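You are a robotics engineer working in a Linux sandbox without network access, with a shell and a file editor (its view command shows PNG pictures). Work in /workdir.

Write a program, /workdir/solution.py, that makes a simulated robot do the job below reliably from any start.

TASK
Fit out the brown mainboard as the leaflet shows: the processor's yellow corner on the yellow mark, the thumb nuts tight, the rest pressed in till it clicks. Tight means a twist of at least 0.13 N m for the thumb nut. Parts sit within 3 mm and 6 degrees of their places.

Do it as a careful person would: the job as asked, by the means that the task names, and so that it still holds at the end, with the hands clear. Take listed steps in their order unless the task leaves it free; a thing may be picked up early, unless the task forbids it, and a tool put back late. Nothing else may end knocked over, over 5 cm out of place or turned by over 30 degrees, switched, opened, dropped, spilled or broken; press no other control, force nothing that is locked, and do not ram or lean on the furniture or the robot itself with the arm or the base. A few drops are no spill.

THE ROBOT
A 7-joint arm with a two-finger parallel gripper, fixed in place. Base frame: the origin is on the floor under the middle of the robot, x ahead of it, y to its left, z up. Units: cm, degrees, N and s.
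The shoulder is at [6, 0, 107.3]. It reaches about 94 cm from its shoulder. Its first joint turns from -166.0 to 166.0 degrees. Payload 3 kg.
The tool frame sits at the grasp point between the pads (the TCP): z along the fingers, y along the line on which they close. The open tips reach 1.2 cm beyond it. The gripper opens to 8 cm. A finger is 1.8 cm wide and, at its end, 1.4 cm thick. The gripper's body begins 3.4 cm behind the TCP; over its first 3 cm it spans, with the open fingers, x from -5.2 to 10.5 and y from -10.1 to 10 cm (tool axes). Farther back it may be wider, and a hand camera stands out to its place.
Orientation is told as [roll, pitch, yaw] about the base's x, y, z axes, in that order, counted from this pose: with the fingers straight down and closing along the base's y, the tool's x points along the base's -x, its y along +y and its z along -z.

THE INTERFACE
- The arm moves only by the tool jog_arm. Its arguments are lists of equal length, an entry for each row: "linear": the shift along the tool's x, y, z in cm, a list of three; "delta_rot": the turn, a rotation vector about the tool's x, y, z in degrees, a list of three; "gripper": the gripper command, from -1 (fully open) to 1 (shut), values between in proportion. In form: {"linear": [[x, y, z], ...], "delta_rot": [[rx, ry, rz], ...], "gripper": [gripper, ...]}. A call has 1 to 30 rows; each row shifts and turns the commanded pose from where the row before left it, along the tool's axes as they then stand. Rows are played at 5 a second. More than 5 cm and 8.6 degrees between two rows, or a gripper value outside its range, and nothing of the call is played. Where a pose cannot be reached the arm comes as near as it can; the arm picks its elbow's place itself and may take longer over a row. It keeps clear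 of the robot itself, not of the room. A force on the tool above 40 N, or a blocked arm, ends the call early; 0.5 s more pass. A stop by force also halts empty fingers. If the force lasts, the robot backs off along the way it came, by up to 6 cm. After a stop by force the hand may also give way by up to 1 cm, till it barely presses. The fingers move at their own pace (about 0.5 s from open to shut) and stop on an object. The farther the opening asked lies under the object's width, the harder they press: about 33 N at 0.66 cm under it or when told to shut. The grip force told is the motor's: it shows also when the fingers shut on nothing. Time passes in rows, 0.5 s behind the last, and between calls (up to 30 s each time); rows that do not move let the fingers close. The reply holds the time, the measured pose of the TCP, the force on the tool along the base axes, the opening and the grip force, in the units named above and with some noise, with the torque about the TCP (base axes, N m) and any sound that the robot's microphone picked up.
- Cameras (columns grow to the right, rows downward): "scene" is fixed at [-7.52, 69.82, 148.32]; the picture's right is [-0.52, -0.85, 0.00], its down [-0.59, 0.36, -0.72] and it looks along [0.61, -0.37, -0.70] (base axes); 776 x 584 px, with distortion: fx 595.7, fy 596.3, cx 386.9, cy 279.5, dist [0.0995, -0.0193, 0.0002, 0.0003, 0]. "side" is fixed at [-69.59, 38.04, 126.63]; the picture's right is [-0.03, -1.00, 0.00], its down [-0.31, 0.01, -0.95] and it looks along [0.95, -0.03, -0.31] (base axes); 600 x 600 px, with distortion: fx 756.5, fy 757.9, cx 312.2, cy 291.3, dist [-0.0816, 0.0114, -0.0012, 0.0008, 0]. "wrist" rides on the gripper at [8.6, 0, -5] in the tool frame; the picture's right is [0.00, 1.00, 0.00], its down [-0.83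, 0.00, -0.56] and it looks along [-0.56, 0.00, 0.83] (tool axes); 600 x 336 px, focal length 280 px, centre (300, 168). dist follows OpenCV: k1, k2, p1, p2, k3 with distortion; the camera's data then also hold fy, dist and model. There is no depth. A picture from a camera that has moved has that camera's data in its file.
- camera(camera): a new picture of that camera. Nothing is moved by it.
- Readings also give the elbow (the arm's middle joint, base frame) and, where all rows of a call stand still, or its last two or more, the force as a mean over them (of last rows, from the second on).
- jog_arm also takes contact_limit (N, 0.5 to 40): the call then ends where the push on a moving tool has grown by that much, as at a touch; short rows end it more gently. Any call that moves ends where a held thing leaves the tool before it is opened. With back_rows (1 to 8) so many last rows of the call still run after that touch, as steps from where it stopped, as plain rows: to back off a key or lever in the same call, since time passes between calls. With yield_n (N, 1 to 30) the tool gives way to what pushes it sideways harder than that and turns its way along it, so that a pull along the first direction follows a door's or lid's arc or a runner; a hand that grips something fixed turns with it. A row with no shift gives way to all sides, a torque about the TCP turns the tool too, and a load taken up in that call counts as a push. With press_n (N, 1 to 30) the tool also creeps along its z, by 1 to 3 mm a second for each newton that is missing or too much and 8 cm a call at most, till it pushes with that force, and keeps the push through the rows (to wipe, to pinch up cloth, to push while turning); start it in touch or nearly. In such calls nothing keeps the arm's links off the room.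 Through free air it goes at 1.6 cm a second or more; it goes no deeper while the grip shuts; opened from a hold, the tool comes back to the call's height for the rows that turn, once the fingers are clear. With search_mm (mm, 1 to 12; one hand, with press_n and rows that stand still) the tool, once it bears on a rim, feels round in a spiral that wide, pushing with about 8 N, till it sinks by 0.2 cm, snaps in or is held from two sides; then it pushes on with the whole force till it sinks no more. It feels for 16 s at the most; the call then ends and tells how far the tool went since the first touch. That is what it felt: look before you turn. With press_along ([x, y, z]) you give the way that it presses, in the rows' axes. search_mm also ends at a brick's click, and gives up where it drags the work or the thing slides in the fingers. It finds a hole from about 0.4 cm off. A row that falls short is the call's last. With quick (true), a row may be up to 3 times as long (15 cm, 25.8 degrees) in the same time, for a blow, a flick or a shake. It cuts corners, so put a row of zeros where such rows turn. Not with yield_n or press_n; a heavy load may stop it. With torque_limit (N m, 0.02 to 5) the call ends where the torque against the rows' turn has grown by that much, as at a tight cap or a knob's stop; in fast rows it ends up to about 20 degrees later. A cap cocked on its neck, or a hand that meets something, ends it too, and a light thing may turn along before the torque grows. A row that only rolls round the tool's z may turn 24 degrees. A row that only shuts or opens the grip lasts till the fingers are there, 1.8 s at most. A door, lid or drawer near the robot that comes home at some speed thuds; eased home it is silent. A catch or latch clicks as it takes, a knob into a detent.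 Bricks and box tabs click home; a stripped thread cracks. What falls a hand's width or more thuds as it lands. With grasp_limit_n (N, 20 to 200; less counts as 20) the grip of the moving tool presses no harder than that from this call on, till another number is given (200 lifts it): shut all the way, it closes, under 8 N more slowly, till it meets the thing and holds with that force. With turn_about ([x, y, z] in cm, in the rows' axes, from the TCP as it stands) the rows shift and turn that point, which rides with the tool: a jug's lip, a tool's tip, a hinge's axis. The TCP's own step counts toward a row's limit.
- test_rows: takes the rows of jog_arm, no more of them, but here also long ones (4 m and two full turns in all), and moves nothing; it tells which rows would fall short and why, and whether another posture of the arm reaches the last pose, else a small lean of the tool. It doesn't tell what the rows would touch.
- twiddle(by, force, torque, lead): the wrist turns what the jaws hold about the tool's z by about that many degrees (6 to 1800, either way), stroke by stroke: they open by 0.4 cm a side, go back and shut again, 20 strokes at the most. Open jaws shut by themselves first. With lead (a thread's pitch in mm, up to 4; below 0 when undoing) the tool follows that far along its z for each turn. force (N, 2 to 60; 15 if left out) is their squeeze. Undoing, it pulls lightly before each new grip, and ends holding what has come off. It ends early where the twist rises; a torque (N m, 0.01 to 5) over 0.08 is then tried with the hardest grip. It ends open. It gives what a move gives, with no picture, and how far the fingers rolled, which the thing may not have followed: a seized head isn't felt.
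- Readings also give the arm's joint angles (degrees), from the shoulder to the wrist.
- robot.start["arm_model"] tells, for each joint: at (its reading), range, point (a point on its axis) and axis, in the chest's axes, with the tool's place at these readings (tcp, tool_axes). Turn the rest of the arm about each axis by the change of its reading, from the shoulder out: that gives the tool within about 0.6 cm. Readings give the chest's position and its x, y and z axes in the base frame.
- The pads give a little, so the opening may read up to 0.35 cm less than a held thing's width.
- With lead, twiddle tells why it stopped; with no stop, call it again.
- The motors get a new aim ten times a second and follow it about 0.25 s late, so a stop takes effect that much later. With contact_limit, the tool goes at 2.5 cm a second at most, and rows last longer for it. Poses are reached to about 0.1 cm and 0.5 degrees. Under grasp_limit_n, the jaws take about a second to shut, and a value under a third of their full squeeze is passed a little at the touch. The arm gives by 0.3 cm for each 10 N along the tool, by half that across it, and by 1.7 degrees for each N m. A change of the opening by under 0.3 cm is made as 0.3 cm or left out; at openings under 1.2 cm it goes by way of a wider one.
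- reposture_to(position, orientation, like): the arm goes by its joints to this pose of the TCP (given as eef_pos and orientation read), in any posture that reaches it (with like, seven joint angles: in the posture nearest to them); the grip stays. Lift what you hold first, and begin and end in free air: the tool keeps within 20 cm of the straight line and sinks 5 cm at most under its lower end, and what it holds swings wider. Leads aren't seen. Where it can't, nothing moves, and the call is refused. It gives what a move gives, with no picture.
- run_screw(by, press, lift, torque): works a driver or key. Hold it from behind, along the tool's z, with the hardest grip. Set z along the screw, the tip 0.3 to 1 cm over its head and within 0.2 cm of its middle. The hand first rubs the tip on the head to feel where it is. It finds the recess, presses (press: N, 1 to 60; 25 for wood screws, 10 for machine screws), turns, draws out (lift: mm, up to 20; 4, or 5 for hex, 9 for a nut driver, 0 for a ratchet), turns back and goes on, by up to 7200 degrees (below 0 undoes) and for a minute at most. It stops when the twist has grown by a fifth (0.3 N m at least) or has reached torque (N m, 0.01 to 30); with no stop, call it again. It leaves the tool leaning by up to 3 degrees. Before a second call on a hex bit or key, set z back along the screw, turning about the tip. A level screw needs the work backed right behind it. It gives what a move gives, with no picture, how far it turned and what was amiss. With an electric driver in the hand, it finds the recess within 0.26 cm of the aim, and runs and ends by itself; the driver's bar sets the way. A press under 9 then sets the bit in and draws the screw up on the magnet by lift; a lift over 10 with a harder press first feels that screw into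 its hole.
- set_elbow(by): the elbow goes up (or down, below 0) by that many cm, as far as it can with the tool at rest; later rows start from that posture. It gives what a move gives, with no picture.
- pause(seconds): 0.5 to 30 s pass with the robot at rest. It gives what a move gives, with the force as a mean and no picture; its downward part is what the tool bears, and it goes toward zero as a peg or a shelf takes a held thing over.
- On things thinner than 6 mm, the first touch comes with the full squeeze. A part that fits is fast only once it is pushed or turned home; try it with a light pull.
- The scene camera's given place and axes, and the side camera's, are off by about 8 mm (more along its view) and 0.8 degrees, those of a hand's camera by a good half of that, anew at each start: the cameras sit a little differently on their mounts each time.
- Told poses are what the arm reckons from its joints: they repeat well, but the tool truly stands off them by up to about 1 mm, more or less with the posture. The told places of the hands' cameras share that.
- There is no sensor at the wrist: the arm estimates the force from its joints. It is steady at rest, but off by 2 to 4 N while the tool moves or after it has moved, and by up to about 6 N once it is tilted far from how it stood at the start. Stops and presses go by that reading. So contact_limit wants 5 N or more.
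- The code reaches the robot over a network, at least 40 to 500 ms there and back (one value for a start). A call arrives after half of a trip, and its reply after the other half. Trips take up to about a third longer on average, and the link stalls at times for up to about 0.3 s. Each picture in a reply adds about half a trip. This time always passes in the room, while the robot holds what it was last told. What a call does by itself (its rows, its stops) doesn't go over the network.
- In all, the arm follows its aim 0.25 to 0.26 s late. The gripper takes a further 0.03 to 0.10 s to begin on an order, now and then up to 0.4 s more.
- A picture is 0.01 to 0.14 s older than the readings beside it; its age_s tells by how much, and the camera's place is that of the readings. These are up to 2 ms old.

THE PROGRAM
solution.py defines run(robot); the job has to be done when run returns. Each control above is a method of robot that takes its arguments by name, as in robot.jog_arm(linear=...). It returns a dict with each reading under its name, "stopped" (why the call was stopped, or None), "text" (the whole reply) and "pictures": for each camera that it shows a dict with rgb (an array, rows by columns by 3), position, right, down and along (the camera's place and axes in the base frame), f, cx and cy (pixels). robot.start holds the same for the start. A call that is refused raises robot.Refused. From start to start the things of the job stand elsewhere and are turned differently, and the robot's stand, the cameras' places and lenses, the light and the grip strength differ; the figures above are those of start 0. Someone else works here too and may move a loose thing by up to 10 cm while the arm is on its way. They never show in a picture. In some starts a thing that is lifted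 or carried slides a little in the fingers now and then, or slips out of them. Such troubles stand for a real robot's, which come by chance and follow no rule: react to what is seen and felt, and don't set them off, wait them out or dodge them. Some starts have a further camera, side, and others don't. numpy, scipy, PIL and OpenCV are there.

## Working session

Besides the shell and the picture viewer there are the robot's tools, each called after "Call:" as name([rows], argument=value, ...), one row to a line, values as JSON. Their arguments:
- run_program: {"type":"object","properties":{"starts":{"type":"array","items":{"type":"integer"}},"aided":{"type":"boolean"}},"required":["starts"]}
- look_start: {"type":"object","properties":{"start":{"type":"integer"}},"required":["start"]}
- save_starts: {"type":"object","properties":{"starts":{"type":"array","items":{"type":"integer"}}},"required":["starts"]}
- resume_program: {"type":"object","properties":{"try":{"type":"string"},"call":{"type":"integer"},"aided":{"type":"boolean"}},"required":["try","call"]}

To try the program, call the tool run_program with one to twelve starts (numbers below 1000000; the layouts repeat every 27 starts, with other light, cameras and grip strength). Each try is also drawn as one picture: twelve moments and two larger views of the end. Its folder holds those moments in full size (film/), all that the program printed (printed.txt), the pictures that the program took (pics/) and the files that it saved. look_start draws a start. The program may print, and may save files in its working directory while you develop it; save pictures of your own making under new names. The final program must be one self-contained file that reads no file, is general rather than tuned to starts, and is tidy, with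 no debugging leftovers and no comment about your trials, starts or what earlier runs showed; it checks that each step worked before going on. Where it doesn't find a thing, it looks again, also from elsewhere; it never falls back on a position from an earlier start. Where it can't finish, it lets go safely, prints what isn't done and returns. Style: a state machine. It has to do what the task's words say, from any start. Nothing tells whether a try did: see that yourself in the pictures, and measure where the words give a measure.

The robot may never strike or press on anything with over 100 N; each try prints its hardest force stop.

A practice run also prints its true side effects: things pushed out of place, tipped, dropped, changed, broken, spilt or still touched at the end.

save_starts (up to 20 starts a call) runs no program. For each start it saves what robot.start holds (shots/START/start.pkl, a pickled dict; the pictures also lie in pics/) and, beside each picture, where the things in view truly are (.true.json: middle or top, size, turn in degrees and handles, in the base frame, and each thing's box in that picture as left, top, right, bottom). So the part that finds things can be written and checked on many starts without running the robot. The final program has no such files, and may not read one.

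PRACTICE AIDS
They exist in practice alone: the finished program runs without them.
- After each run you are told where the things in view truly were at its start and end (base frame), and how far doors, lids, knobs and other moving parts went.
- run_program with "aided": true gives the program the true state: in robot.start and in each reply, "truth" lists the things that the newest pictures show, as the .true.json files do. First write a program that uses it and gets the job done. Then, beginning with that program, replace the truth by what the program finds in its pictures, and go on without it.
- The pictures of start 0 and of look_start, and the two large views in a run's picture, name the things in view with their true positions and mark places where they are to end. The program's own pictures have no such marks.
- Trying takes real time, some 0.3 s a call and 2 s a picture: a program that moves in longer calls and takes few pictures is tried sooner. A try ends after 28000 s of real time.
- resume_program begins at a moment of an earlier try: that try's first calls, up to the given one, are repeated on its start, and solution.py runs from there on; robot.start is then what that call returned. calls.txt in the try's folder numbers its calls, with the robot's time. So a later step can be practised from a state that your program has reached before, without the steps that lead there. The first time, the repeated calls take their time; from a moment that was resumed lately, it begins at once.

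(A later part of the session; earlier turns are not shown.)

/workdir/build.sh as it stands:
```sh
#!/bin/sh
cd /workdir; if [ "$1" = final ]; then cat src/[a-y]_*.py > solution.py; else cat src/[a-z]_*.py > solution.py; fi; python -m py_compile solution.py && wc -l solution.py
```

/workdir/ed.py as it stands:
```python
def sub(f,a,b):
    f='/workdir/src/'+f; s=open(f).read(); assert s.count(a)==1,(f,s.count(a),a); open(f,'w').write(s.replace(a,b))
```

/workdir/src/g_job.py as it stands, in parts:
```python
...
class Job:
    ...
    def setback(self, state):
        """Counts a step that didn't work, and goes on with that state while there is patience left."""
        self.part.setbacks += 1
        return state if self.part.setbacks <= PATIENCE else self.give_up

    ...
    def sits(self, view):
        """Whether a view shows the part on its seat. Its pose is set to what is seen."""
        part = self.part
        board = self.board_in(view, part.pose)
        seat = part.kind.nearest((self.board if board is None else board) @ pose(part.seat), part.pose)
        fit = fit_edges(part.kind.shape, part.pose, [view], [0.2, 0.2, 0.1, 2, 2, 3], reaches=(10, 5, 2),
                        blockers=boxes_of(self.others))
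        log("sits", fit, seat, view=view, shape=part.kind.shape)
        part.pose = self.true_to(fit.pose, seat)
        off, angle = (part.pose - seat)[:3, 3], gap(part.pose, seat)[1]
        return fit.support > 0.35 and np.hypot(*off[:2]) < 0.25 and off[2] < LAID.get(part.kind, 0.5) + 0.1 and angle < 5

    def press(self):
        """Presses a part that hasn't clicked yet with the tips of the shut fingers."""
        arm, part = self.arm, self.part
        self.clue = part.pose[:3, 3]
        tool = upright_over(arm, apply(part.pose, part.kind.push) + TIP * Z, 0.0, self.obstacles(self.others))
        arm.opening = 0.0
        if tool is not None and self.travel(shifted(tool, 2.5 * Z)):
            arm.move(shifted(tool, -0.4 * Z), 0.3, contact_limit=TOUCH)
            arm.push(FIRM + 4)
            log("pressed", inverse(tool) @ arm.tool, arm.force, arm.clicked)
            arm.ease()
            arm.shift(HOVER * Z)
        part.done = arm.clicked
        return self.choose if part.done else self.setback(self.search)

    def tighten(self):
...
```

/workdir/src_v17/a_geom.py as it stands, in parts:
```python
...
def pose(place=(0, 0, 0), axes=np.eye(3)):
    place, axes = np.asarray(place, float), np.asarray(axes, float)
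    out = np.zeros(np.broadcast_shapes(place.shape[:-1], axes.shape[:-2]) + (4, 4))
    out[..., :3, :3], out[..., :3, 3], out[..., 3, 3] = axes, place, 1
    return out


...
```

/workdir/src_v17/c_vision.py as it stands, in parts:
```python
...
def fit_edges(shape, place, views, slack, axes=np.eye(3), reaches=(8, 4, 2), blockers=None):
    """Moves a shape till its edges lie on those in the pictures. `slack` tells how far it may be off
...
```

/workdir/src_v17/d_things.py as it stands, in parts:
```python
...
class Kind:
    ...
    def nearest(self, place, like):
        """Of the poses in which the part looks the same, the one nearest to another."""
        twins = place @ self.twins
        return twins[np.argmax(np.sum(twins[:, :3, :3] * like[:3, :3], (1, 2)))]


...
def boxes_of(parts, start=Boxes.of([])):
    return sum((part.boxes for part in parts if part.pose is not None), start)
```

```bash
cd /workdir && cat src/f_find.py
```

```text
# ---------------------------------------------------------------------------------------------
# Finding the board and the parts
# ---------------------------------------------------------------------------------------------


def spot_board(view, middle, half, heights):
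    """Level poses (base frame) at which the board's top view matches a picture, the likeliest first."""
    step = 0.5

    def features(rgb):
        light, hue = shade(rgb)
        return np.dstack([light, 2.0 * (hue[..., 0] - hue[..., 2])]).astype(np.float32)

    window = level_grid(10 * Z, 19, step / 2)[16:-16]
    depth, face = BOARD.cast(window.reshape(-1, 3), np.tile(-Z, (window[..., 0].size, 1)))
    colours = np.where(np.isfinite(depth)[:, None], np.array(list(COLOURS.values()))[BOARD.colours[face]], 105)
    template = cv2.GaussianBlur(features(colours.reshape(window.shape)), None, 1.6)[::2, ::2].copy()
    found = []
    for height, yaw in itertools.product(heights, range(0, 360, 5)):
        grid = level_grid(0 * Z, half, step) @ turn(Z * -yaw) + [*middle[:2], height]
        scores = cv2.matchTemplate(features(view.sample(view.project(grid))), template, cv2.TM_CCOEFF_NORMED)
        _, score, _, (column, row) = cv2.minMaxLoc(scores)
        place = grid[row + template.shape[0] // 2, column + template.shape[1] // 2]
        found.append((score, pose(place, turn(Z * yaw))))
    kept = []
    for _, place in sorted(found, key=lambda entry: -entry[0])[:60]:
        if all(distance > 10 or angle > 20 for distance, angle in (gap(place, other) for other in kept)):
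            kept.append(place)
    return kept


def white_balance(views):
    """The gains that make the mat beside the board a neutral grey of the brightness in COLOURS."""
    points = np.array([(side * x, y, MAT) for side in (1, -1) for x in np.arange(13.6, 17, 0.5) for y in range(-12, 12)])
    colours = np.concatenate([view.sample(view.project(points)[None])[0][view.clear(points)] for view in views])
    grey = colours.mean(1, keepdims=True)
    return np.median(grey / np.maximum(colours, 1), 0) * 100 / np.median(grey)


BENCH = (-56.0, 50.0, -18.0, 22.0)      # where the middle of a part may be
FLAT = [0.4, 0.4, 0.05, 0.3, 0.3, 5]    # how far a fit may move a part that rests flat, and any other
FREE = [0.5, 0.5, 0.5, 8, 8, 8]
DECOYS = SCENERY + HOLDERS + Boxes.of([(-13.1, 13.1, -12.3, 12.3, -0.7, 1.0), (-0.4, 9.2, 9.3, 11.3, 0, 2.9),    # board
                                       *((x, x + 20, 9 if abs(x + 10) > 40 else 18, 30, TABLE, TABLE)          # desk pad
                                         for x in range(-60, 60, 20))])


@dataclass
class Sighting:
    pose: np.ndarray
    flat: bool = False                  # it rests squarely on the ground or in a holder
    support: float = 0.0                # the share of its edges that the pictures bear out
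    colour: float = 0.0                 # how far its colours agree, from -1 to 1
    merit: float = -1.0                 # for choosing between poses

    @property
    def sure(self):
        return self.support > 0.45 and self.support + 0.5 * self.colour > 0.7

    def rank(self):
        return self.merit + self.sure


class Search:
    """Looks for one kind of part in some views, leaving out what the known parts cover. With old
    views, which may show parts that have gone since, it keeps near a pose."""

    def __init__(self, kind, views, known, near=None):
        self.kind, self.views, self.blockers = kind, views, boxes_of(known, HOLDERS + SHEET)
        self.masks = [1.0 - (view.covered(boxes_of(known).grown(0.1)) | view.covered(view.fingers.grown(0.15)))
                      for view in views]
        if near is not None:
            around = kind.body.grown(1 + 0.5 * kind.radius).at(near)
            self.masks = [mask * view.covered(around) for mask, view in zip(self.masks, views)]

    def trust(self):
        """For each view and pixel, how much a suitable colour counts: less on the scenery and in wide patches."""
        maps = []
        for view in self.views:
            suits = np.float32(view.evidence[::4, ::4, NAMES.index(self.kind.keys[0])] > 0.25)
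            reach = 1.5 * self.kind.radius * view.focus[0] / max(1.2 * (view.eye[2] - MAT), 8)
            wide = cv2.resize(cv2.GaussianBlur(suits, None, reach / 4), tuple(view.size))
            maps.append((1 - 0.6 * view.covered(DECOYS)) * np.minimum(1.2 - wide, 1))
        return maps

    def colour_score(self, poses, count, rough=False):
        """For each pose, the evidence summed over the surface that the views show, and that surface."""
        shape = self.kind.shape
        points, faces, area = shape.patches
        area, points, faces = area * max(len(points) / count, 1), points[:count], faces[:count]
        points, normals = (np.float32(p @ poses[:, :3, :3].transpose(0, 2, 1)) for p in (points, shape.normals[faces]))
        points += poses[:, None, :3, 3]
        score, shown = np.zeros((2, len(poses)))
        for n, (view, mask) in enumerate(zip(self.views, self.masks)):
            k = np.flatnonzero(view.inside(view.project(poses[:, :3, 3]), -120))
            pixels = view.project(points[k])
            weights = area * np.maximum(np.sum(unit(view.eye - points[k]) * normals[k], 2), 0) * view.inside(pixels, 0)
            column, row = np.moveaxis(np.clip(pixels + 0.5, 0, view.size - 1).astype(int), 2, 0)
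            weights *= mask[row, column] * ~((points[k, :, 2] < MAT - 0.4) & (ground_height(view.on_level(pixels, MAT)) > TABLE))
            values = view.evidence[row, column, shape.colours[faces]]
            if rough:
                values = np.where(values > 0, values * self.trust[n][row, column], 0.6 * values)
            score[k] += np.sum(weights * values, 1)
            shown[k] += weights.sum(1)
        return score, shown

    def rating(self, poses, count):
        """The colour score, less what speaks against a part's being there."""
        x, y = poses[:, :2, 3].T
        lift = np.minimum(self.kind.clearance(poses), 6)
        score = self.colour_score(poses, count, rough=True)[0]
        score -= np.abs(score) * (0.02 * np.abs(lift) + 0.15 * np.maximum(-0.15 - lift, 0))
        return np.where((BENCH[0] < x) & (x < BENCH[1]) & (BENCH[2] < y) & (y < BENCH[3]), score, -np.inf)

    def proposals(self, count, flat):
        """Poses on the ground that put one of the part's key colours on a pixel of that colour."""
        kind, out = self.kind, [np.zeros((0, 4, 4))]
        points, faces, _ = kind.shape.patches
        for key, (view, mask, trust) in itertools.product(kind.keys, zip(self.views, self.masks, self.trust)):
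            chance = (np.maximum(view.evidence[..., NAMES.index(key)] - 0.4, 0) * mask * trust ** 2).ravel()
            n = int(min(count / len(kind.keys) / len(self.views), 20 * chance.sum()))
            if n:
                pixels = np.array(np.divmod(RANDOM.choice(len(chance), n, p=chance / chance.sum()), view.size[0])).T
                axes = CUBE[RANDOM.integers(24, size=n)] if flat else Rotation.random(n, RANDOM).as_matrix()
                axes[:n // 4] = np.eye(3)
                axes = turn(Z * RANDOM.uniform(0, 360, (n, 1))) @ axes
                spots = RANDOM.choice(points[kind.shape.colours[faces] == NAMES.index(key)], n)
                spots = (axes @ spots[..., None])[..., 0]
                level, low = np.full(n, MAT), (kind.outline @ axes[:, 2].T).min(0)
                for _ in range(2):
                    places = view.on_level(pixels[:, ::-1], (level - low + spots[:, 2])[:, None]) - spots
                    level = ground_height(places)
                out.append(pose(places, axes))
        return np.concatenate(out)

    def distinct(self, poses, count, most, share=-1e6):
        """The best poses, down to a share of the top rating, leaving out those that are like a better one."""
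        scores = self.rating(poses, count)
        order, kept = np.argsort(-scores)[:1500], []
        while len(order) and len(kept) < most and scores[order[0]] > share * (abs(scores.max()) + 1e-3):
            kept.append(order[0])
            twins = (poses[order[0]] @ self.kind.twins)[:, :3, :3].reshape(-1, 9)
            cosine = ((poses[order, :3, :3].reshape(-1, 9) @ twins.T).max(1) - 1) / 2
            apart = np.linalg.norm(poses[order, :3, 3] - poses[order[0], :3, 3], axis=1)
            order = order[(apart > 0.35 * self.kind.radius) | (cosine < np.cos(np.radians(30)))]
        return poses[kept]

    def climb(self, poses, flat):
        """Moves each pose to where its colours agree best, by random steps whose spread follows the good ones."""
        free = np.repeat([0.4 + 0.1 * self.kind.radius, 16], 3) * ([1, 1, 0, 0, 0, 1] if flat else 1)
        tries, rounds = (16, 9) if flat else (36, 16)
        spread, each = np.tile(np.eye(6), (len(poses), 1, 1)), np.arange(len(poses))[:, None]
        for _ in range(rounds if len(poses) else 0):
            draws = RANDOM.normal(size=(len(poses), tries, 6)) @ np.linalg.cholesky(spread).transpose(0, 2, 1)
            draws[:, 0] = 0
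            steps = draws * free
            turns = turn(steps[..., 3:].reshape(-1, 3)).reshape(-1, tries, 3, 3)
            tried = pose(poses[:, None, :3, 3] + steps[..., :3], turns @ poses[:, None, :3, :3])
            good = np.argsort(-self.rating(tried.reshape(-1, 4, 4), 160).reshape(-1, tries), 1)[:, :tries // 4]
            poses, draws = tried[each[:, 0], good[:, 0]], draws[each, good]
            spread = 0.35 * spread + 0.5 * draws.transpose(0, 2, 1) @ draws / good.shape[1]
        return poses

    def candidates(self, flat, seeds):
        """The poses that suit the colours best, with those of the first one's other turns that do as well."""
        poses = self.climb(np.concatenate([self.distinct(self.proposals(5000, flat), 80, 16 if flat else 8), seeds]), flat)
        for first in self.distinct(poses, 600, 1):
            others = pose(first[:3, 3], first[:3, :3] @ CUBE)
            if flat:
                others = np.array([self.kind.resting(first[:3, 3], t[:3, :3], ground_height(first[:3, 3])) for t in others])
            poses = np.concatenate([poses, self.climb(self.distinct(others, 200, 12 if flat else 6), flat)])
        return self.distinct(poses, 600, 8 if flat else 5, 0.55)

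    def mark_score(self, place):
        """From -1 to 1: whether the pictures show gold where the part's contacts or its mark are to be seen."""
        shape, gold, score, total = self.kind.shape, NAMES.index("gold"), 0.0, 0.3
        points, faces, area = shape.patches
        points, normals = points[shape.colours[faces] == gold], shape.normals[faces[shape.colours[faces] == gold]]
        for view in self.views if len(points) and self.kind is not NUT else ():
            eye, spots = apply(inverse(place), view.eye), apply(place, points)
            seen = (view.clear(spots) & (shape.cast(eye, points - eye)[0] > 0.998)
                    & (self.blockers.cast(view.eye, spots - view.eye) > 0.99))
            weights = (area * np.sum(unit(eye - points) * normals, 1) * 20 ** 2 / (eye @ eye))[seen]
            column, row = view.project(spots[seen]).round().astype(int).T
            score, total = score + weights @ view.evidence[row, column, gold], total + weights.sum()
        return score / total

    def fin_score(self, place):
        """From -1 to 1: whether the pictures show stripes on just those faces where the fins are seen."""
        shape, score, total = self.kind.shape, 0.0, 1e-6
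        points, faces, _ = shape.patches
        points, normals = points[shape.finned[faces]], shape.normals[faces[shape.finned[faces]]]
        points = points * (1 - 0.2 * (1 - np.abs(normals)))
        for view, normal in itertools.product(self.views, np.r_[np.eye(3), -np.eye(3)]):
            on_face = apply(place, points[normals @ normal > 0.9][:200])
            on_face = on_face[view.clear(on_face) & (self.blockers.cast(view.eye, on_face - view.eye) > 0.99)]
            sight = view.eye - place[:3, 3]
            facing = unit(sight) @ place[:3, :3] @ normal
            if len(on_face) > 10 and facing > 0.2:
                pairs = [[view.project(on_face + s * axis) for s in (0.08, -0.08)]
                         for axis in place[:3, :3].T[np.abs(normal) < 0.5]]
                across, along = (np.abs(np.subtract(*shade(view.sample(np.array(pair)))[0])).mean() for pair in pairs)
                stripes = (across - along) / (across + along + 0.08)
                pixels = np.linalg.norm(np.subtract(*pairs[0]), axis=1).mean()
                least = np.clip(0.35 * (pixels - 1.2), 0, 0.3) * (1 - 0.5 * abs(normal[1]))     # if there are fins
                lit = np.clip(view.sample(np.array(pairs[0])).mean() / 25 - 0.4, 0.05, 1)
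                weight = lit * len(on_face) * facing / (sight @ sight)
                score += weight * (least - abs(stripes) if abs(normal[0]) > 0.5 or normal[2] < -0.5 else stripes - least)
                total += weight
        return score / total

    def by_fins(self, place, doubt=0.03):
        """Of the poses in which the part has this outline, the one that suits the fins that are seen."""
        if not self.kind.shape.finned.any():
            return place
        alike = self.kind.alike
        scores = [self.fin_score(t) + 0.05 * t[2, 2] for t in place @ alike] + doubt * (np.trace(alike, 0, 1, 2) > 3.9)
        return place @ alike[np.argmax(scores)]

    def judge(self, place, flat, reaches):
        """Fits the part's edges from a pose, and tells how well all agrees there."""
        views = [view for view in self.views if view.inside(view.project(place[:3, 3]), -40)]
        views = sorted(views, key=lambda view: np.linalg.norm(view.eye - place[:3, 3]))[:4]
        if not views:
            return Sighting(place)
        fit = fit_edges(self.kind.shape, place, views, FLAT if flat else FREE, reaches=reaches, blockers=self.blockers)
        (score,), (shown,) = self.colour_score(fit.pose[None], 1500)
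        support, colour = fit.support * fit.count / (fit.count + 3), score / (shown + 0.5)
        details = 0.5 * self.fin_score(fit.pose) if self.kind.shape.finned.any() else 0.25 * self.mark_score(fit.pose)
        likely = 0.12 * flat + 0.03 * place[2, 2] + 0.1 * min(place[2, 2], 0)
        merit = support + 0.6 * colour + details + 0.15 * np.log(shown + 0.5) + likely
        return Sighting(fit.pose, flat, support, colour, merit)

    def confirm(self, place, flat):
        """The best sighting at about a pose."""
        return max((self.judge(place, flat, reaches) for reaches in ((3, 2, 2), (6, 3, 2), (12, 6, 3, 2))),
                   key=Sighting.rank)

    def best(self, hints=()):
        """The likeliest sighting. Hints are sightings that may still hold."""
        flat = self.candidates(True, np.zeros((0, 4, 4)))
        free = self.candidates(False, np.concatenate([flat[:4], np.reshape([hint.pose for hint in hints], (-1, 4, 4))]))
        found = [self.confirm(hint.pose, hint.flat) for hint in hints]
        for sighting in found:
            sighting.merit += 0.12
        found += [self.judge(place, True, (6, 3, 2)) for place in flat]
        found += [self.judge(place, False, (8, 5, 3, 2)) for place in free]
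        best = max(found, key=Sighting.rank, default=Sighting(np.eye(4)))
        flipped = [self.judge(place, best.flat and place[2, :3] @ best.pose[2, :3] > 0.9, (5, 3, 2))
                   for place in best.pose @ self.kind.flips]
        best = max([best] + flipped, key=Sighting.rank)
        return dataclasses.replace(best, pose=self.by_fins(best.pose))
```

```bash
cd /workdir && export OMP_NUM_THREADS=1 && python - <<'E'
from ed import sub
sub('g_job.py',"""        fit = fit_edges(part.kind.shape, part.pose, [view], [0.2, 0.2, 0.1, 2, 2, 3], reaches=(10, 5, 2),
                        blockers=boxes_of(self.others))
""","""        fit = max((fit_edges(part.kind.shape, part.pose, [view], [0.2, 0.2, 0.1, 2, 2, 3], reaches=(reach, 4, 2),
                             blockers=boxes_of(self.others)) for reach in (4, 10)), key=lambda fit: fit.support)
""")
sub('g_job.py',"""        part.done = arm.clicked
        return self.choose if part.done else self.setback(self.search)
""","""        if not arm.clicked:
            return self.setback(self.search)
        part.pose, part.done = part.kind.nearest(self.board @ pose(part.seat), part.pose), True
        return self.choose
""")
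E
./build.sh; python -c "
print([(s,s%27) for s in range(54,84)])"
```

```text
2191 solution.py
[(54, 0), (55, 1), (56, 2), (57, 3), (58, 4), (59, 5), (60, 6), (61, 7), (62, 8), (63, 9), (64, 10), (65, 11), (66, 12), (67, 13), (68, 14), (69, 15), (70, 16), (71, 17), (72, 18), (73, 19), (74, 20), (75, 21), (76, 22), (77, 23), (78, 24), (79, 25), (80, 26), (81, 0), (82, 1), (83, 2)]
```

Call:
run_program(starts=[54,55,70,71,74,77,78,79,58,62,63,64])

```text
start 54: the program ran to its end; ended at 1379 s after 617 calls; force stops 0; side effects: none; picture: runs/034_start54/film.png
truly, at the start (base frame, cm): processor middle [67.2, 15.6, 74.4], turned -45.0 degrees; finned cooler middle [77.0, 22.4, 75.0], turned -43.0 degrees; thumb nut middle [68.2, 9.1, 75.3], turned 65.0 degrees; thumb nut middle [73.4, 2.5, 75.3], turned -101.0 degrees; thumb nut middle [86.5, 14.6, 75.3], turned -43.0 degrees; thumb nut middle [80.3, 1.7, 75.3], turned -45.0 degrees; orange fan middle [82.2, 7.8, 74.1], turned -127.0 degrees; memory stick middle [88.2, 21.1, 75.2], turned -45.0 degrees; memory stick middle [91.1, 23.9, 75.2], turned -45.0 degrees; graphics card middle [47.4, 49.9, 76.8], turned -45.0 degrees; network card middle [29.9, 54.2, 74.1], turned 143.0 degrees; blue drive middle [51.8, 62.6, 74.0], turned -136.0 degrees; square heat sink middle [38.7, 57.3, 74.1], turned 46.0 degrees; narrow heat sink middle [33.3, 67.2, 72.7], turned 130.0 degrees; coin cell middle [37.8, 44.2, 74.4], turned -45.0 degrees; brown mainboard middle [61.2, 35.0, 75.7], turned -45.0 degrees
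truly, at the end (base frame, cm): processor middle [66.2, 32.8, 75.5], turned -46.0 degrees; finned cooler middle [66.3, 32.8, 77.3], turned -46.0 degrees; thumb nut middle [71.7, 32.8, 78.1], turned 41.0 degrees; thumb nut middle [60.7, 32.9, 78.1], turned -115.0 degrees; thumb nut middle [66.3, 38.4, 78.1], turned -38.0 degrees; thumb nut middle [66.2, 27.3, 78.1], turned -34.0 degrees; orange fan middle [66.3, 32.8, 79.0], turned -135.0 degrees; memory stick middle [58.2, 26.1, 76.8], turned -46.0 degrees; memory stick middle [59.9, 27.8, 76.8], turned -45.0 degrees; graphics card middle [59.0, 41.6, 78.4], turned -46.0 degrees; network card middle [58.6, 48.3, 77.8], turned -46.0 degrees; blue drive middle [61.6, 38.7, 75.6], turned -45.0 degrees; square heat sink middle [49.9, 36.1, 75.7], turned -46.0 degrees; narrow heat sink middle [70.4, 28.5, 76.0], turned -46.0 degrees; coin cell middle [52.5, 32.6, 75.9], turned -45.0 degrees; mainboard leaflet middle [77.8, 57.9, 85.7], turned -46.0 degrees
The board is fitted out.
real 2665 setbacks [('processor', 3), ('thumb nut', 1), ('thumb nut', 1), ('memory stick', 1), ('memory stick', 1)]

start 55: the program ran to its end; ended at 1195 s after 504 calls; force stops 0; side effects: none; picture: runs/034_start55/film.png
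truly, at the start (base frame, cm): processor middle [63.6, 12.0, 74.4], turned -45.0 degrees; finned cooler middle [72.8, 16.3, 75.0], turned -45.0 degrees; thumb nut middle [68.0, 4.6, 75.3], turned -54.0 degrees; thumb nut middle [82.0, 28.0, 75.3], turned -102.0 degrees; thumb nut middle [71.3, -0.3, 75.3], turned -165.0 degrees; thumb nut middle [80.0, -3.1, 75.3], turned -55.0 degrees; orange fan middle [80.9, 6.4, 74.1], turned -18.0 degrees; memory stick middle [84.7, 17.6, 75.2], turned -45.0 degrees; memory stick middle [87.5, 20.4, 75.2], turned -45.0 degrees; graphics card middle [49.3, 52.0, 75.6], turned -33.0 degrees; network card middle [40.1, 65.3, 74.1], turned 163.0 degrees; blue drive middle [24.0, 54.2, 74.0], turned -130.0 degrees; square heat sink middle [27.8, 57.4, 74.1], turned -122.0 degrees; narrow heat sink middle [47.7, 56.4, 74.4], turned 169.0 degrees; coin cell middle [34.3, 40.7, 74.4], turned -45.0 degrees
truly, at the end (base frame, cm): processor middle [62.6, 29.3, 75.5], turned -45.0 degrees; finned cooler middle [62.7, 29.3, 77.3], turned -45.0 degrees; thumb nut middle [57.1, 29.3, 78.1], turned -82.0 degrees; thumb nut middle [62.7, 34.8, 78.1], turned -130.0 degrees; thumb nut middle [68.1, 29.3, 78.1], turned 166.0 degrees; thumb nut middle [62.6, 23.8, 78.1], turned -46.0 degrees; orange fan middle [62.7, 29.3, 79.0], turned -45.0 degrees; memory stick middle [56.3, 24.2, 76.9], turned -45.0 degrees; memory stick middle [54.5, 22.4, 76.8], turned -45.0 degrees; graphics card middle [55.4, 38.0, 78.4], turned -45.0 degrees; network card middle [54.9, 44.8, 77.8], turned -45.0 degrees; blue drive middle [58.0, 35.1, 75.6], turned -46.0 degrees; square heat sink middle [46.2, 32.5, 75.7], turned -45.0 degrees; narrow heat sink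 middle [66.8, 25.0, 76.0], turned 135.0 degrees; coin cell middle [48.9, 29.0, 76.0], turned -45.0 degrees; mainboard leaflet middle [73.1, 55.8, 85.7], turned -46.0 degrees
The board is fitted out.
real 2351 setbacks [('narrow heat sink', 1)]

start 70: the program ran to its end; ended at 954 s after 450 calls; force stops 0; side effects: none; picture: runs/034_start70/film.png
truly, at the start (base frame, cm): processor middle [63.6, 12.0, 74.4], turned -45.0 degrees; finned cooler middle [72.8, 16.3, 75.0], turned -45.0 degrees; thumb nut middle [76.7, 22.6, 75.3], turned -154.0 degrees; thumb nut middle [76.2, -0.1, 75.3], turned -172.0 degrees; thumb nut middle [85.2, 13.2, 75.3], turned 172.0 degrees; thumb nut middle [77.5, -7.5, 73.9], turned -24.0 degrees; orange fan middle [81.8, 5.2, 74.1], turned -76.0 degrees; memory stick middle [84.7, 17.5, 75.2], turned -45.0 degrees; memory stick middle [87.5, 20.4, 75.2], turned -45.0 degrees; graphics card middle [43.9, 46.4, 76.8], turned -45.0 degrees; network card middle [36.6, 64.8, 74.1], turned 29.0 degrees; blue drive middle [42.1, 61.7, 74.0], turned 140.0 degrees; square heat sink middle [46.0, 56.1, 74.1], turned -134.0 degrees; narrow heat sink middle [29.1, 55.0, 74.4], turned -138.0 degrees; coin cell middle [34.3, 40.7, 74.4], turned -45.0 degrees; brown mainboard middle [57.6, 31.5, 75.7], turned -45.0 degrees
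truly, at the end (base frame, cm): processor middle [62.7, 29.3, 75.5], turned -45.0 degrees; finned cooler middle [62.7, 29.4, 77.3], turned -45.0 degrees; thumb nut middle [62.7, 34.9, 78.1], turned -148.0 degrees; thumb nut middle [57.2, 29.4, 78.1], turned 158.0 degrees; thumb nut middle [62.7, 23.8, 78.1], turned 172.0 degrees; thumb nut middle [68.2, 29.3, 78.1], turned -55.0 degrees; orange fan middle [62.7, 29.4, 79.0], turned -45.0 degrees; memory stick middle [56.5, 24.3, 76.8], turned -45.0 degrees; memory stick middle [54.7, 22.6, 76.8], turned -45.0 degrees; graphics card middle [55.5, 38.0, 78.4], turned -45.0 degrees; network card middle [55.0, 44.8, 77.8], turned -45.0 degrees; blue drive middle [58.1, 35.2, 75.6], turned -46.0 degrees; square heat sink middle [46.3, 32.6, 75.7], turned -46.0 degrees; narrow heat sink middle [66.9, 25.1, 76.0], turned 134.0 degrees; coin cell middle [49.0, 29.0, 76.0], turned -45.0 degrees; brown mainboard middle [57.6, 31.4, 75.7], turned -45.0 degrees
The board is fitted out.
real 2016 setbacks [('coin cell', 1), ('thumb nut', 1)]

start 71: the program ran to its end; ended at 557 s after 245 calls; force stops 0; side effects: none; picture: runs/034_start71/film.png
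truly, at the start (base frame, cm): processor middle [63.6, 5.0, 74.4], turned -45.0 degrees; finned cooler middle [72.8, 9.2, 75.0], turned -45.0 degrees; thumb nut middle [68.2, 1.4, 75.3], turned -2.0 degrees; thumb nut middle [56.8, 4.5, 75.3], turned -14.0 degrees; thumb nut middle [53.2, 7.9, 75.3], turned -4.0 degrees; thumb nut middle [92.1, 2.2, 75.3], turned -99.0 degrees; orange fan middle [84.2, 1.5, 74.1], turned 58.0 degrees; memory stick middle [84.7, 10.5, 75.2], turned -45.0 degrees; memory stick middle [87.5, 13.3, 75.2], turned -45.0 degrees; graphics card middle [44.2, 41.5, 76.9], turned 102.0 degrees; network card middle [25.0, 46.3, 74.1], turned -125.0 degrees; blue drive middle [39.4, 55.9, 74.0], turned -74.0 degrees; square heat sink middle [30.3, 52.0, 74.1], turned 80.0 degrees; narrow heat sink middle [35.9, 62.4, 73.1], turned -150.0 degrees; coin cell middle [34.3, 33.6, 74.4], turned -45.0 degrees; brown mainboard middle [57.6, 24.4, 75.7], turned -45.0 degrees
truly, at the end (base frame, cm): processor middle [62.7, 22.5, 75.5], turned -45.0 degrees; finned cooler middle [72.8, 9.2, 75.0], turned -45.0 degrees; thumb nut middle [68.2, 1.4, 75.3], turned -2.0 degrees; thumb nut middle [56.8, 4.5, 75.3], turned -14.0 degrees; thumb nut middle [53.2, 8.0, 75.3], turned -4.0 degrees; thumb nut middle [92.1, 2.2, 75.3], turned -99.0 degrees; orange fan middle [84.2, 1.5, 74.1], turned 58.0 degrees; memory stick middle [84.7, 10.5, 75.2], turned -45.0 degrees; memory stick middle [87.5, 13.3, 75.2], turned -45.0 degrees; graphics card middle [44.2, 41.3, 76.9], turned 103.0 degrees; network card middle [25.0, 46.3, 74.1], turned -125.0 degrees; blue drive middle [39.4, 55.9, 74.0], turned -74.0 degrees; square heat sink middle [46.3, 25.6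, 75.7], turned 135.0 degrees; narrow heat sink middle [67.0, 18.2, 76.0], turned -45.0 degrees; coin cell middle [47.0, 21.3, 75.1], turned -94.0 degrees; brown mainboard middle [57.7, 24.4, 75.7], turned -45.0 degrees
Not done: coin cell, blue drive, finned cooler, thumb nut, thumb nut, thumb nut, thumb nut, orange fan, memory stick, memory stick, graphics card, network card
real 1052 setbacks [('coin cell', 8)]

start 74: the program ran to its end; ended at 1299 s after 542 calls; force stops 5, the hardest at 40 N; side effects: none; picture: runs/034_start74/film.png
truly, at the start (base frame, cm): processor middle [67.2, 15.6, 74.4], turned -45.0 degrees; finned cooler middle [76.4, 19.8, 75.0], turned -45.0 degrees; thumb nut middle [79.9, 6.7, 75.3], turned -135.0 degrees; thumb nut middle [70.3, 5.8, 75.3], turned -10.0 degrees; thumb nut middle [75.4, 4.9, 75.3], turned -124.0 degrees; thumb nut middle [75.7, -1.2, 75.3], turned -32.0 degrees; orange fan middle [85.0, 14.2, 74.1], turned -32.0 degrees; memory stick middle [88.2, 21.1, 75.2], turned -45.0 degrees; memory stick middle [91.1, 23.9, 75.2], turned -45.0 degrees; graphics card middle [47.4, 50.0, 76.8], turned -45.0 degrees; network card middle [32.8, 43.7, 74.1], turned 168.0 degrees; blue drive middle [35.8, 63.2, 74.0], turned -179.0 degrees; square heat sink middle [41.7, 51.9, 74.1], turned -168.0 degrees; narrow heat sink middle [25.8, 53.0, 74.4], turned -81.0 degrees; coin cell middle [37.8, 44.2, 74.4], turned -45.0 degrees; brown mainboard middle [61.2, 35.0, 75.7], turned -45.0 degrees
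truly, at the end (base frame, cm): processor middle [66.3, 32.9, 75.5], turned -45.0 degrees; finned cooler middle [66.4, 32.9, 77.3], turned -45.0 degrees; thumb nut middle [66.3, 38.4, 78.1], turned -130.0 degrees; thumb nut middle [60.8, 32.9, 78.1], turned -32.0 degrees; thumb nut middle [71.8, 32.9, 78.1], turned -162.0 degrees; thumb nut middle [66.3, 27.4, 78.1], turned -19.0 degrees; orange fan middle [66.4, 32.9, 79.0], turned -45.0 degrees; memory stick middle [58.1, 25.9, 76.7], turned -45.0 degrees; memory stick middle [60.0, 27.9, 76.9], turned -45.0 degrees; graphics card middle [59.1, 41.6, 78.4], turned -45.0 degrees; network card middle [58.5, 48.4, 77.8], turned -45.0 degrees; blue drive middle [61.7, 38.7, 75.6], turned -45.0 degrees; square heat sink middle [49.9, 36.1, 75.7], turned 135.0 degrees; narrow heat sink middle [70.5, 28.6, 76.0], turned 135.0 degrees; coin cell middle [52.6, 32.5, 76.0], turned -45.0 degrees; mainboard leaflet middle [77.0, 58.0, 85.7], turned -45.0 degrees
The board is fitted out.
real 2639 setbacks [('blue drive', 1), ('network card', 1)]

start 77: the program ran to its end; ended at 974 s after 417 calls; force stops 0; side effects: none; picture: runs/034_start77/film.png
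truly, at the start (base frame, cm): processor middle [56.6, 19.1, 74.4], turned -45.0 degrees; finned cooler middle [65.8, 23.3, 75.0], turned -45.0 degrees; thumb nut middle [72.0, 36.9, 75.3], turned -41.0 degrees; thumb nut middle [64.1, 4.4, 75.3], turned 83.0 degrees; thumb nut middle [57.0, 11.0, 75.3], turned -65.0 degrees; thumb nut middle [78.4, 5.9, 73.6], turned 78.0 degrees; orange fan middle [68.7, 12.7, 74.1], turned -126.0 degrees; memory stick middle [77.6, 24.6, 75.2], turned -45.0 degrees; memory stick middle [80.5, 27.4, 75.2], turned -45.0 degrees; graphics card middle [35.0, 50.4, 76.9], turned 134.0 degrees; network card middle [26.8, 55.1, 74.1], turned -178.0 degrees; blue drive middle [30.5, 62.9, 74.0], turned 148.0 degrees; square heat sink middle [20.7, 59.3, 74.1], turned -158.0 degrees; narrow heat sink middle [19.0, 50.0, 74.4], turned 172.0 degrees; coin cell middle [27.2, 47.7, 74.4], turned -45.0 degrees; brown mainboard middle [50.6, 38.5, 75.7], turned -45.0 degrees
truly, at the end (base frame, cm): processor middle [55.5, 36.3, 75.5], turned -45.0 degrees; finned cooler middle [55.5, 36.4, 77.3], turned -45.0 degrees; thumb nut middle [55.5, 30.8, 78.1], turned -87.0 degrees; thumb nut middle [55.5, 41.9, 78.1], turned 100.0 degrees; thumb nut middle [61.0, 36.3, 78.1], turned -20.0 degrees; thumb nut middle [50.0, 36.4, 78.1], turned 64.0 degrees; orange fan middle [55.5, 36.4, 79.0], turned -135.0 degrees; memory stick middle [47.5, 29.5, 76.8], turned -45.0 degrees; memory stick middle [49.3, 31.3, 76.8], turned -45.0 degrees; graphics card middle [34.9, 50.3, 77.0], turned 134.0 degrees; network card middle [26.7, 54.9, 74.1], turned -178.0 degrees; blue drive middle [50.9, 42.2, 75.6], turned -45.0 degrees; square heat sink middle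 [39.1, 39.5, 75.7], turned 135.0 degrees; narrow heat sink middle [59.7, 32.1, 76.0], turned 135.0 degrees; coin cell middle [41.8, 36.0, 76.1], turned -45.0 degrees; brown mainboard middle [50.4, 38.3, 75.7], turned -45.0 degrees
Not done: graphics card, network card
real 2140 setbacks [('graphics card', 8)]

start 78: the program ran to its end; ended at 1368 s after 651 calls; force stops 0; side effects: none; picture: runs/034_start78/film.png
truly, at the start (base frame, cm): processor middle [63.6, 19.1, 74.4], turned -45.0 degrees; finned cooler middle [72.8, 23.4, 75.0], turned -45.0 degrees; thumb nut middle [53.9, 21.1, 75.3], turned 59.0 degrees; thumb nut middle [75.6, 10.1, 75.3], turned -90.0 degrees; thumb nut middle [72.5, 5.7, 75.3], turned 65.0 degrees; thumb nut middle [87.5, 12.0, 75.3], turned 70.0 degrees; orange fan middle [79.3, 15.4, 74.1], turned 53.0 degrees; memory stick middle [84.7, 24.6, 75.2], turned -45.0 degrees; memory stick middle [87.5, 27.5, 75.2], turned -45.0 degrees; graphics card middle [36.4, 47.6, 75.6], turned -53.0 degrees; network card middle [41.5, 65.5, 73.9], turned 162.0 degrees; blue drive middle [25.4, 65.1, 73.8], turned 99.0 degrees; square heat sink middle [27.8, 52.2, 74.1], turned -102.0 degrees; narrow heat sink middle [38.4, 73.4, 74.4], turned -30.0 degrees; coin cell middle [34.2, 47.8, 74.4], turned -45.0 degrees; brown mainboard middle [57.6, 38.6, 75.7], turned -45.0 degrees
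truly, at the end (base frame, cm): processor middle [62.7, 36.4, 75.5], turned -45.0 degrees; finned cooler middle [62.7, 36.4, 77.3], turned -45.0 degrees; thumb nut middle [57.2, 36.4, 78.1], turned 86.0 degrees; thumb nut middle [62.7, 41.9, 78.1], turned -94.0 degrees; thumb nut middle [68.2, 36.4, 78.1], turned 23.0 degrees; thumb nut middle [62.7, 30.9, 78.1], turned 84.0 degrees; orange fan middle [62.7, 36.4, 79.0], turned 45.0 degrees; memory stick middle [56.5, 31.4, 76.8], turned -45.0 degrees; memory stick middle [54.7, 29.6, 76.9], turned -45.0 degrees; graphics card middle [55.5, 45.1, 78.4], turned -45.0 degrees; network card middle [54.9, 51.9, 77.8], turned -45.0 degrees; blue drive middle [58.1, 42.2, 75.6], turned -45.0 degrees; square heat sink middle [46.3, 39.6, 75.7], turned -45.0 degrees; narrow heat sink middle [67.0, 32.2, 76.0], turned -45.0 degrees; coin cell middle [49.0, 36.0, 75.9], turned -46.0 degrees; mainboard leaflet middle [72.8, 61.5, 85.7], turned -45.0 degrees
The board is fitted out.
real 2616 setbacks [('coin cell', 1), ('thumb nut', 1), ('graphics card', 3), ('network card', 1)]

start 79: the program ran to its end; ended at 1183 s after 551 calls; force stops 0; side effects: none; picture: runs/034_start79/film.png
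truly, at the start (base frame, cm): processor middle [63.6, 19.1, 74.4], turned -45.0 degrees; finned cooler middle [72.8, 23.3, 75.0], turned -45.0 degrees; thumb nut middle [65.3, 13.6, 75.3], turned 150.0 degrees; thumb nut middle [76.7, 35.6, 75.3], turned 68.0 degrees; thumb nut middle [73.3, 6.8, 75.3], turned 89.0 degrees; thumb nut middle [87.7, 12.3, 75.3], turned 114.0 degrees; orange fan middle [82.4, 16.3, 74.1], turned -119.0 degrees; memory stick middle [84.7, 24.6, 75.2], turned -45.0 degrees; memory stick middle [87.5, 27.4, 75.2], turned -45.0 degrees; graphics card middle [43.9, 53.5, 76.8], turned -45.0 degrees; network card middle [29.8, 67.2, 74.1], turned -104.0 degrees; blue drive middle [44.4, 65.3, 74.0], turned 59.0 degrees; square heat sink middle [37.2, 58.8, 74.1], turned -108.0 degrees; narrow heat sink middle [25.3, 55.0, 74.4], turned 97.0 degrees; coin cell middle [34.3, 47.7, 74.4], turned -45.0 degrees; brown mainboard middle [57.6, 38.5, 75.7], turned -45.0 degrees
truly, at the end (base frame, cm): processor middle [62.7, 36.5, 75.5], turned -45.0 degrees; finned cooler middle [62.6, 36.5, 77.3], turned -45.0 degrees; thumb nut middle [57.2, 36.6, 78.1], turned 115.0 degrees; thumb nut middle [62.7, 31.0, 78.1], turned 46.0 degrees; thumb nut middle [68.2, 36.5, 78.1], turned 56.0 degrees; thumb nut middle [62.8, 42.0, 78.1], turned 153.0 degrees; orange fan middle [62.6, 36.5, 79.0], turned -135.0 degrees; memory stick middle [56.4, 31.4, 76.8], turned -46.0 degrees; memory stick middle [54.6, 29.7, 76.9], turned -46.0 degrees; graphics card middle [55.5, 45.2, 78.4], turned -46.0 degrees; network card middle [55.0, 52.0, 77.8], turned -45.0 degrees; blue drive middle [58.1, 42.3, 75.6], turned -46.0 degrees; square heat sink middle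 [46.3, 39.7, 75.7], turned -45.0 degrees; narrow heat sink middle [66.9, 32.2, 76.0], turned -46.0 degrees; coin cell middle [49.0, 36.2, 76.0], turned -45.0 degrees; mainboard leaflet middle [74.0, 63.1, 85.7], turned -47.0 degrees
The board is fitted out.
real 2282 setbacks [('processor', 2), ('square heat sink', 1)]

start 58: the program ran to its end; ended at 980 s after 437 calls; force stops 2, the hardest at 40 N; side effects: none; picture: runs/034_start58/film.png
truly, at the start (base frame, cm): processor middle [56.6, 12.0, 74.4], turned -45.0 degrees; finned cooler middle [65.8, 16.3, 75.0], turned -45.0 degrees; thumb nut middle [55.7, 5.3, 75.3], turned 57.0 degrees; thumb nut middle [76.1, 15.2, 75.3], turned -140.0 degrees; thumb nut middle [64.1, 4.8, 75.3], turned 147.0 degrees; thumb nut middle [60.2, 0.2, 75.3], turned 47.0 degrees; orange fan middle [72.5, 5.3, 74.1], turned -142.0 degrees; memory stick middle [77.6, 17.6, 75.2], turned -45.0 degrees; memory stick middle [80.5, 20.4, 75.2], turned -45.0 degrees; graphics card middle [36.8, 46.4, 76.8], turned -45.0 degrees; network card middle [20.7, 57.4, 74.1], turned -44.0 degrees; blue drive middle [15.7, 51.1, 74.0], turned 21.0 degrees; square heat sink middle [37.9, 55.7, 74.1], turned 138.0 degrees; narrow heat sink middle [34.8, 63.2, 74.4], turned -5.0 degrees; coin cell middle [27.2, 40.7, 74.4], turned -45.0 degrees; brown mainboard middle [50.5, 31.5, 75.7], turned -45.0 degrees
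truly, at the end (base frame, cm): processor middle [55.6, 29.4, 75.5], turned -45.0 degrees; finned cooler middle [55.6, 29.4, 77.3], turned -45.0 degrees; thumb nut middle [50.1, 29.4, 78.1], turned 112.0 degrees; thumb nut middle [55.6, 23.9, 78.1], turned -153.0 degrees; thumb nut middle [55.6, 34.9, 78.1], turned 150.0 degrees; thumb nut middle [61.1, 29.4, 78.1], turned 18.0 degrees; orange fan middle [55.6, 29.4, 79.0], turned -135.0 degrees; memory stick middle [47.7, 22.6, 76.9], turned -45.0 degrees; memory stick middle [49.4, 24.3, 76.8], turned -45.0 degrees; graphics card middle [48.3, 38.1, 78.4], turned -45.0 degrees; network card middle [47.8, 44.8, 77.8], turned -45.0 degrees; blue drive middle [51.0, 35.2, 75.6], turned -45.0 degrees; square heat sink middle [39.2, 32.5, 75.7], turned 135.0 degrees; narrow heat sink middle [59.9, 25.2, 76.0], turned -45.0 degrees; coin cell middle [41.9, 29.0, 75.9], turned -45.0 degrees; brown mainboard middle [50.5, 31.4, 75.7], turned -45.0 degrees
The board is fitted out.
real 2148 setbacks [('narrow heat sink', 1)]

start 62: the program ran to its end; ended at 928 s after 425 calls; force stops 1, the hardest at 40 N; side effects: none; picture: runs/034_start62/film.png
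truly, at the start (base frame, cm): processor middle [53.0, 15.6, 74.4], turned -45.0 degrees; finned cooler middle [62.2, 19.8, 75.0], turned -45.0 degrees; thumb nut middle [66.8, 5.5, 75.3], turned -150.0 degrees; thumb nut middle [68.2, 30.5, 75.3], turned -93.0 degrees; thumb nut middle [57.3, 5.2, 75.3], turned -20.0 degrees; thumb nut middle [65.2, -2.7, 75.3], turned 23.0 degrees; orange fan middle [72.3, 13.1, 74.1], turned 134.0 degrees; memory stick middle [74.1, 21.1, 75.2], turned -45.0 degrees; memory stick middle [76.9, 23.9, 75.2], turned -45.0 degrees; graphics card middle [33.3, 49.9, 76.8], turned -45.0 degrees; network card middle [16.7, 57.4, 74.1], turned -36.0 degrees; blue drive middle [12.9, 51.5, 74.0], turned -58.0 degrees; square heat sink middle [32.1, 63.4, 74.1], turned 157.0 degrees; narrow heat sink middle [27.6, 69.9, 74.4], turned -19.0 degrees; coin cell middle [23.7, 44.2, 74.4], turned -45.0 degrees
truly, at the end (base frame, cm): processor middle [52.1, 32.8, 75.5], turned -46.0 degrees; finned cooler middle [52.2, 32.9, 77.3], turned -46.0 degrees; thumb nut middle [52.2, 38.3, 78.1], turned -134.0 degrees; thumb nut middle [52.1, 27.3, 78.1], turned -115.0 degrees; thumb nut middle [57.7, 32.8, 78.1], turned 26.0 degrees; thumb nut middle [46.7, 32.9, 78.1], turned -4.0 degrees; orange fan middle [52.2, 32.9, 79.0], turned 134.0 degrees; memory stick middle [44.1, 26.1, 76.8], turned -45.0 degrees; memory stick middle [45.9, 27.8, 76.8], turned -45.0 degrees; graphics card middle [45.0, 41.5, 78.4], turned -46.0 degrees; network card middle [44.5, 48.3, 77.8], turned -46.0 degrees; blue drive middle [47.6, 38.7, 75.6], turned -46.0 degrees; square heat sink middle [35.8, 36.1, 75.7], turned 134.0 degrees; narrow heat sink middle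 [56.4, 28.5, 76.0], turned -46.0 degrees; coin cell middle [38.5, 32.5, 76.0], turned -45.0 degrees; brown mainboard middle [47.1, 34.9, 75.7], turned -46.0 degrees
The board is fitted out.
real 1961 setbacks []

start 63: the program ran to its end; ended at 946 s after 446 calls; force stops 0; side effects: none; picture: runs/034_start63/film.png
truly, at the start (base frame, cm): processor middle [56.6, 19.1, 74.4], turned -45.0 degrees; finned cooler middle [65.8, 23.3, 75.0], turned -45.0 degrees; thumb nut middle [52.4, 16.5, 75.3], turned -47.0 degrees; thumb nut middle [61.0, 9.7, 75.3], turned 23.0 degrees; thumb nut middle [67.5, 31.9, 75.3], turned 141.0 degrees; thumb nut middle [81.2, 13.1, 75.3], turned 82.0 degrees; orange fan middle [71.3, 14.6, 74.1], turned 55.0 degrees; memory stick middle [77.6, 24.6, 75.2], turned -45.0 degrees; memory stick middle [80.5, 27.4, 75.2], turned -45.0 degrees; graphics card middle [36.8, 53.5, 76.8], turned -45.0 degrees; network card middle [41.2, 65.5, 74.1], turned -12.0 degrees; blue drive middle [23.6, 61.0, 74.0], turned -126.0 degrees; square heat sink middle [24.5, 51.9, 74.1], turned 103.0 degrees; narrow heat sink middle [16.5, 58.8, 74.4], turned 172.0 degrees; coin cell middle [27.2, 47.7, 74.4], turned -45.0 degrees
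truly, at the end (base frame, cm): processor middle [55.7, 36.4, 75.5], turned -45.0 degrees; finned cooler middle [55.7, 36.4, 77.3], turned -45.0 degrees; thumb nut middle [50.2, 36.4, 78.1], turned -20.0 degrees; thumb nut middle [61.2, 36.4, 78.1], turned -21.0 degrees; thumb nut middle [55.7, 41.9, 78.1], turned 150.0 degrees; thumb nut middle [55.7, 30.9, 78.1], turned 82.0 degrees; orange fan middle [55.7, 36.4, 79.0], turned 45.0 degrees; memory stick middle [47.7, 29.6, 76.8], turned -45.0 degrees; memory stick middle [49.5, 31.4, 76.8], turned -45.0 degrees; graphics card middle [48.5, 45.1, 78.4], turned -46.0 degrees; network card middle [48.0, 51.9, 77.8], turned -45.0 degrees; blue drive middle [51.1, 42.2, 75.6], turned -45.0 degrees; square heat sink middle [39.3, 39.6, 75.7], turned 134.0 degrees; narrow heat sink middle [59.9, 32.1, 76.0], turned 135.0 degrees; coin cell middle [42.0, 36.1, 76.1], turned -45.0 degrees; brown mainboard middle [50.6, 38.4, 75.7], turned -45.0 degrees
The board is fitted out.
real 2030 setbacks []

start 64: the program ran to its end; ended at 1180 s after 482 calls; force stops 0; side effects: none; picture: runs/034_start64/film.png
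truly, at the start (base frame, cm): processor middle [42.4, 33.3, 74.4], turned -45.0 degrees; finned cooler middle [51.6, 37.5, 75.0], turned -45.0 degrees; thumb nut middle [61.1, 49.8, 75.3], turned -82.0 degrees; thumb nut middle [64.5, 47.1, 75.3], turned -143.0 degrees; thumb nut middle [56.0, 46.4, 75.3], turned 51.0 degrees; thumb nut middle [65.9, 29.2, 75.3], turned 63.0 degrees; orange fan middle [56.9, 28.4, 74.1], turned -128.0 degrees; memory stick middle [63.5, 38.8, 75.2], turned -45.0 degrees; memory stick middle [66.3, 41.6, 75.2], turned -45.0 degrees; graphics card middle [22.7, 67.6, 76.8], turned -45.0 degrees; network card middle [5.9, 77.5, 74.1], turned -54.0 degrees; blue drive middle [16.2, 75.7, 74.0], turned -131.0 degrees; square heat sink middle [7.1, 68.2, 74.1], turned -148.0 degrees; narrow heat sink middle [12.9, 70.4, 74.4], turned 62.0 degrees; coin cell middle [13.1, 61.9, 74.4], turned -45.0 degrees; brown mainboard middle [36.4, 52.7, 75.7], turned -45.0 degrees
truly, at the end (base frame, cm): processor middle [41.5, 50.6, 75.5], turned -45.0 degrees; finned cooler middle [41.5, 50.6, 77.3], turned -46.0 degrees; thumb nut middle [41.5, 45.0, 78.1], turned -94.0 degrees; thumb nut middle [41.6, 56.1, 78.1], turned -126.0 degrees; thumb nut middle [36.1, 50.6, 78.1], turned 82.0 degrees; thumb nut middle [47.1, 50.5, 78.1], turned 106.0 degrees; orange fan middle [41.5, 50.6, 79.0], turned -45.0 degrees; memory stick middle [33.6, 43.8, 76.8], turned -45.0 degrees; memory stick middle [35.3, 45.5, 76.8], turned -45.0 degrees; graphics card middle [34.4, 59.2, 78.4], turned -45.0 degrees; network card middle [33.8, 66.0, 77.8], turned -45.0 degrees; blue drive middle [37.0, 56.4, 75.6], turned -45.0 degrees; square heat sink middle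 [25.2, 53.8, 75.7], turned 135.0 degrees; narrow heat sink middle [45.8, 46.3, 76.0], turned -45.0 degrees; coin cell middle [27.9, 50.2, 76.2], turned -45.0 degrees; brown mainboard middle [36.5, 52.6, 75.7], turned -45.0 degrees
The board is fitted out.
real 2313 setbacks [('processor', 1)]
```

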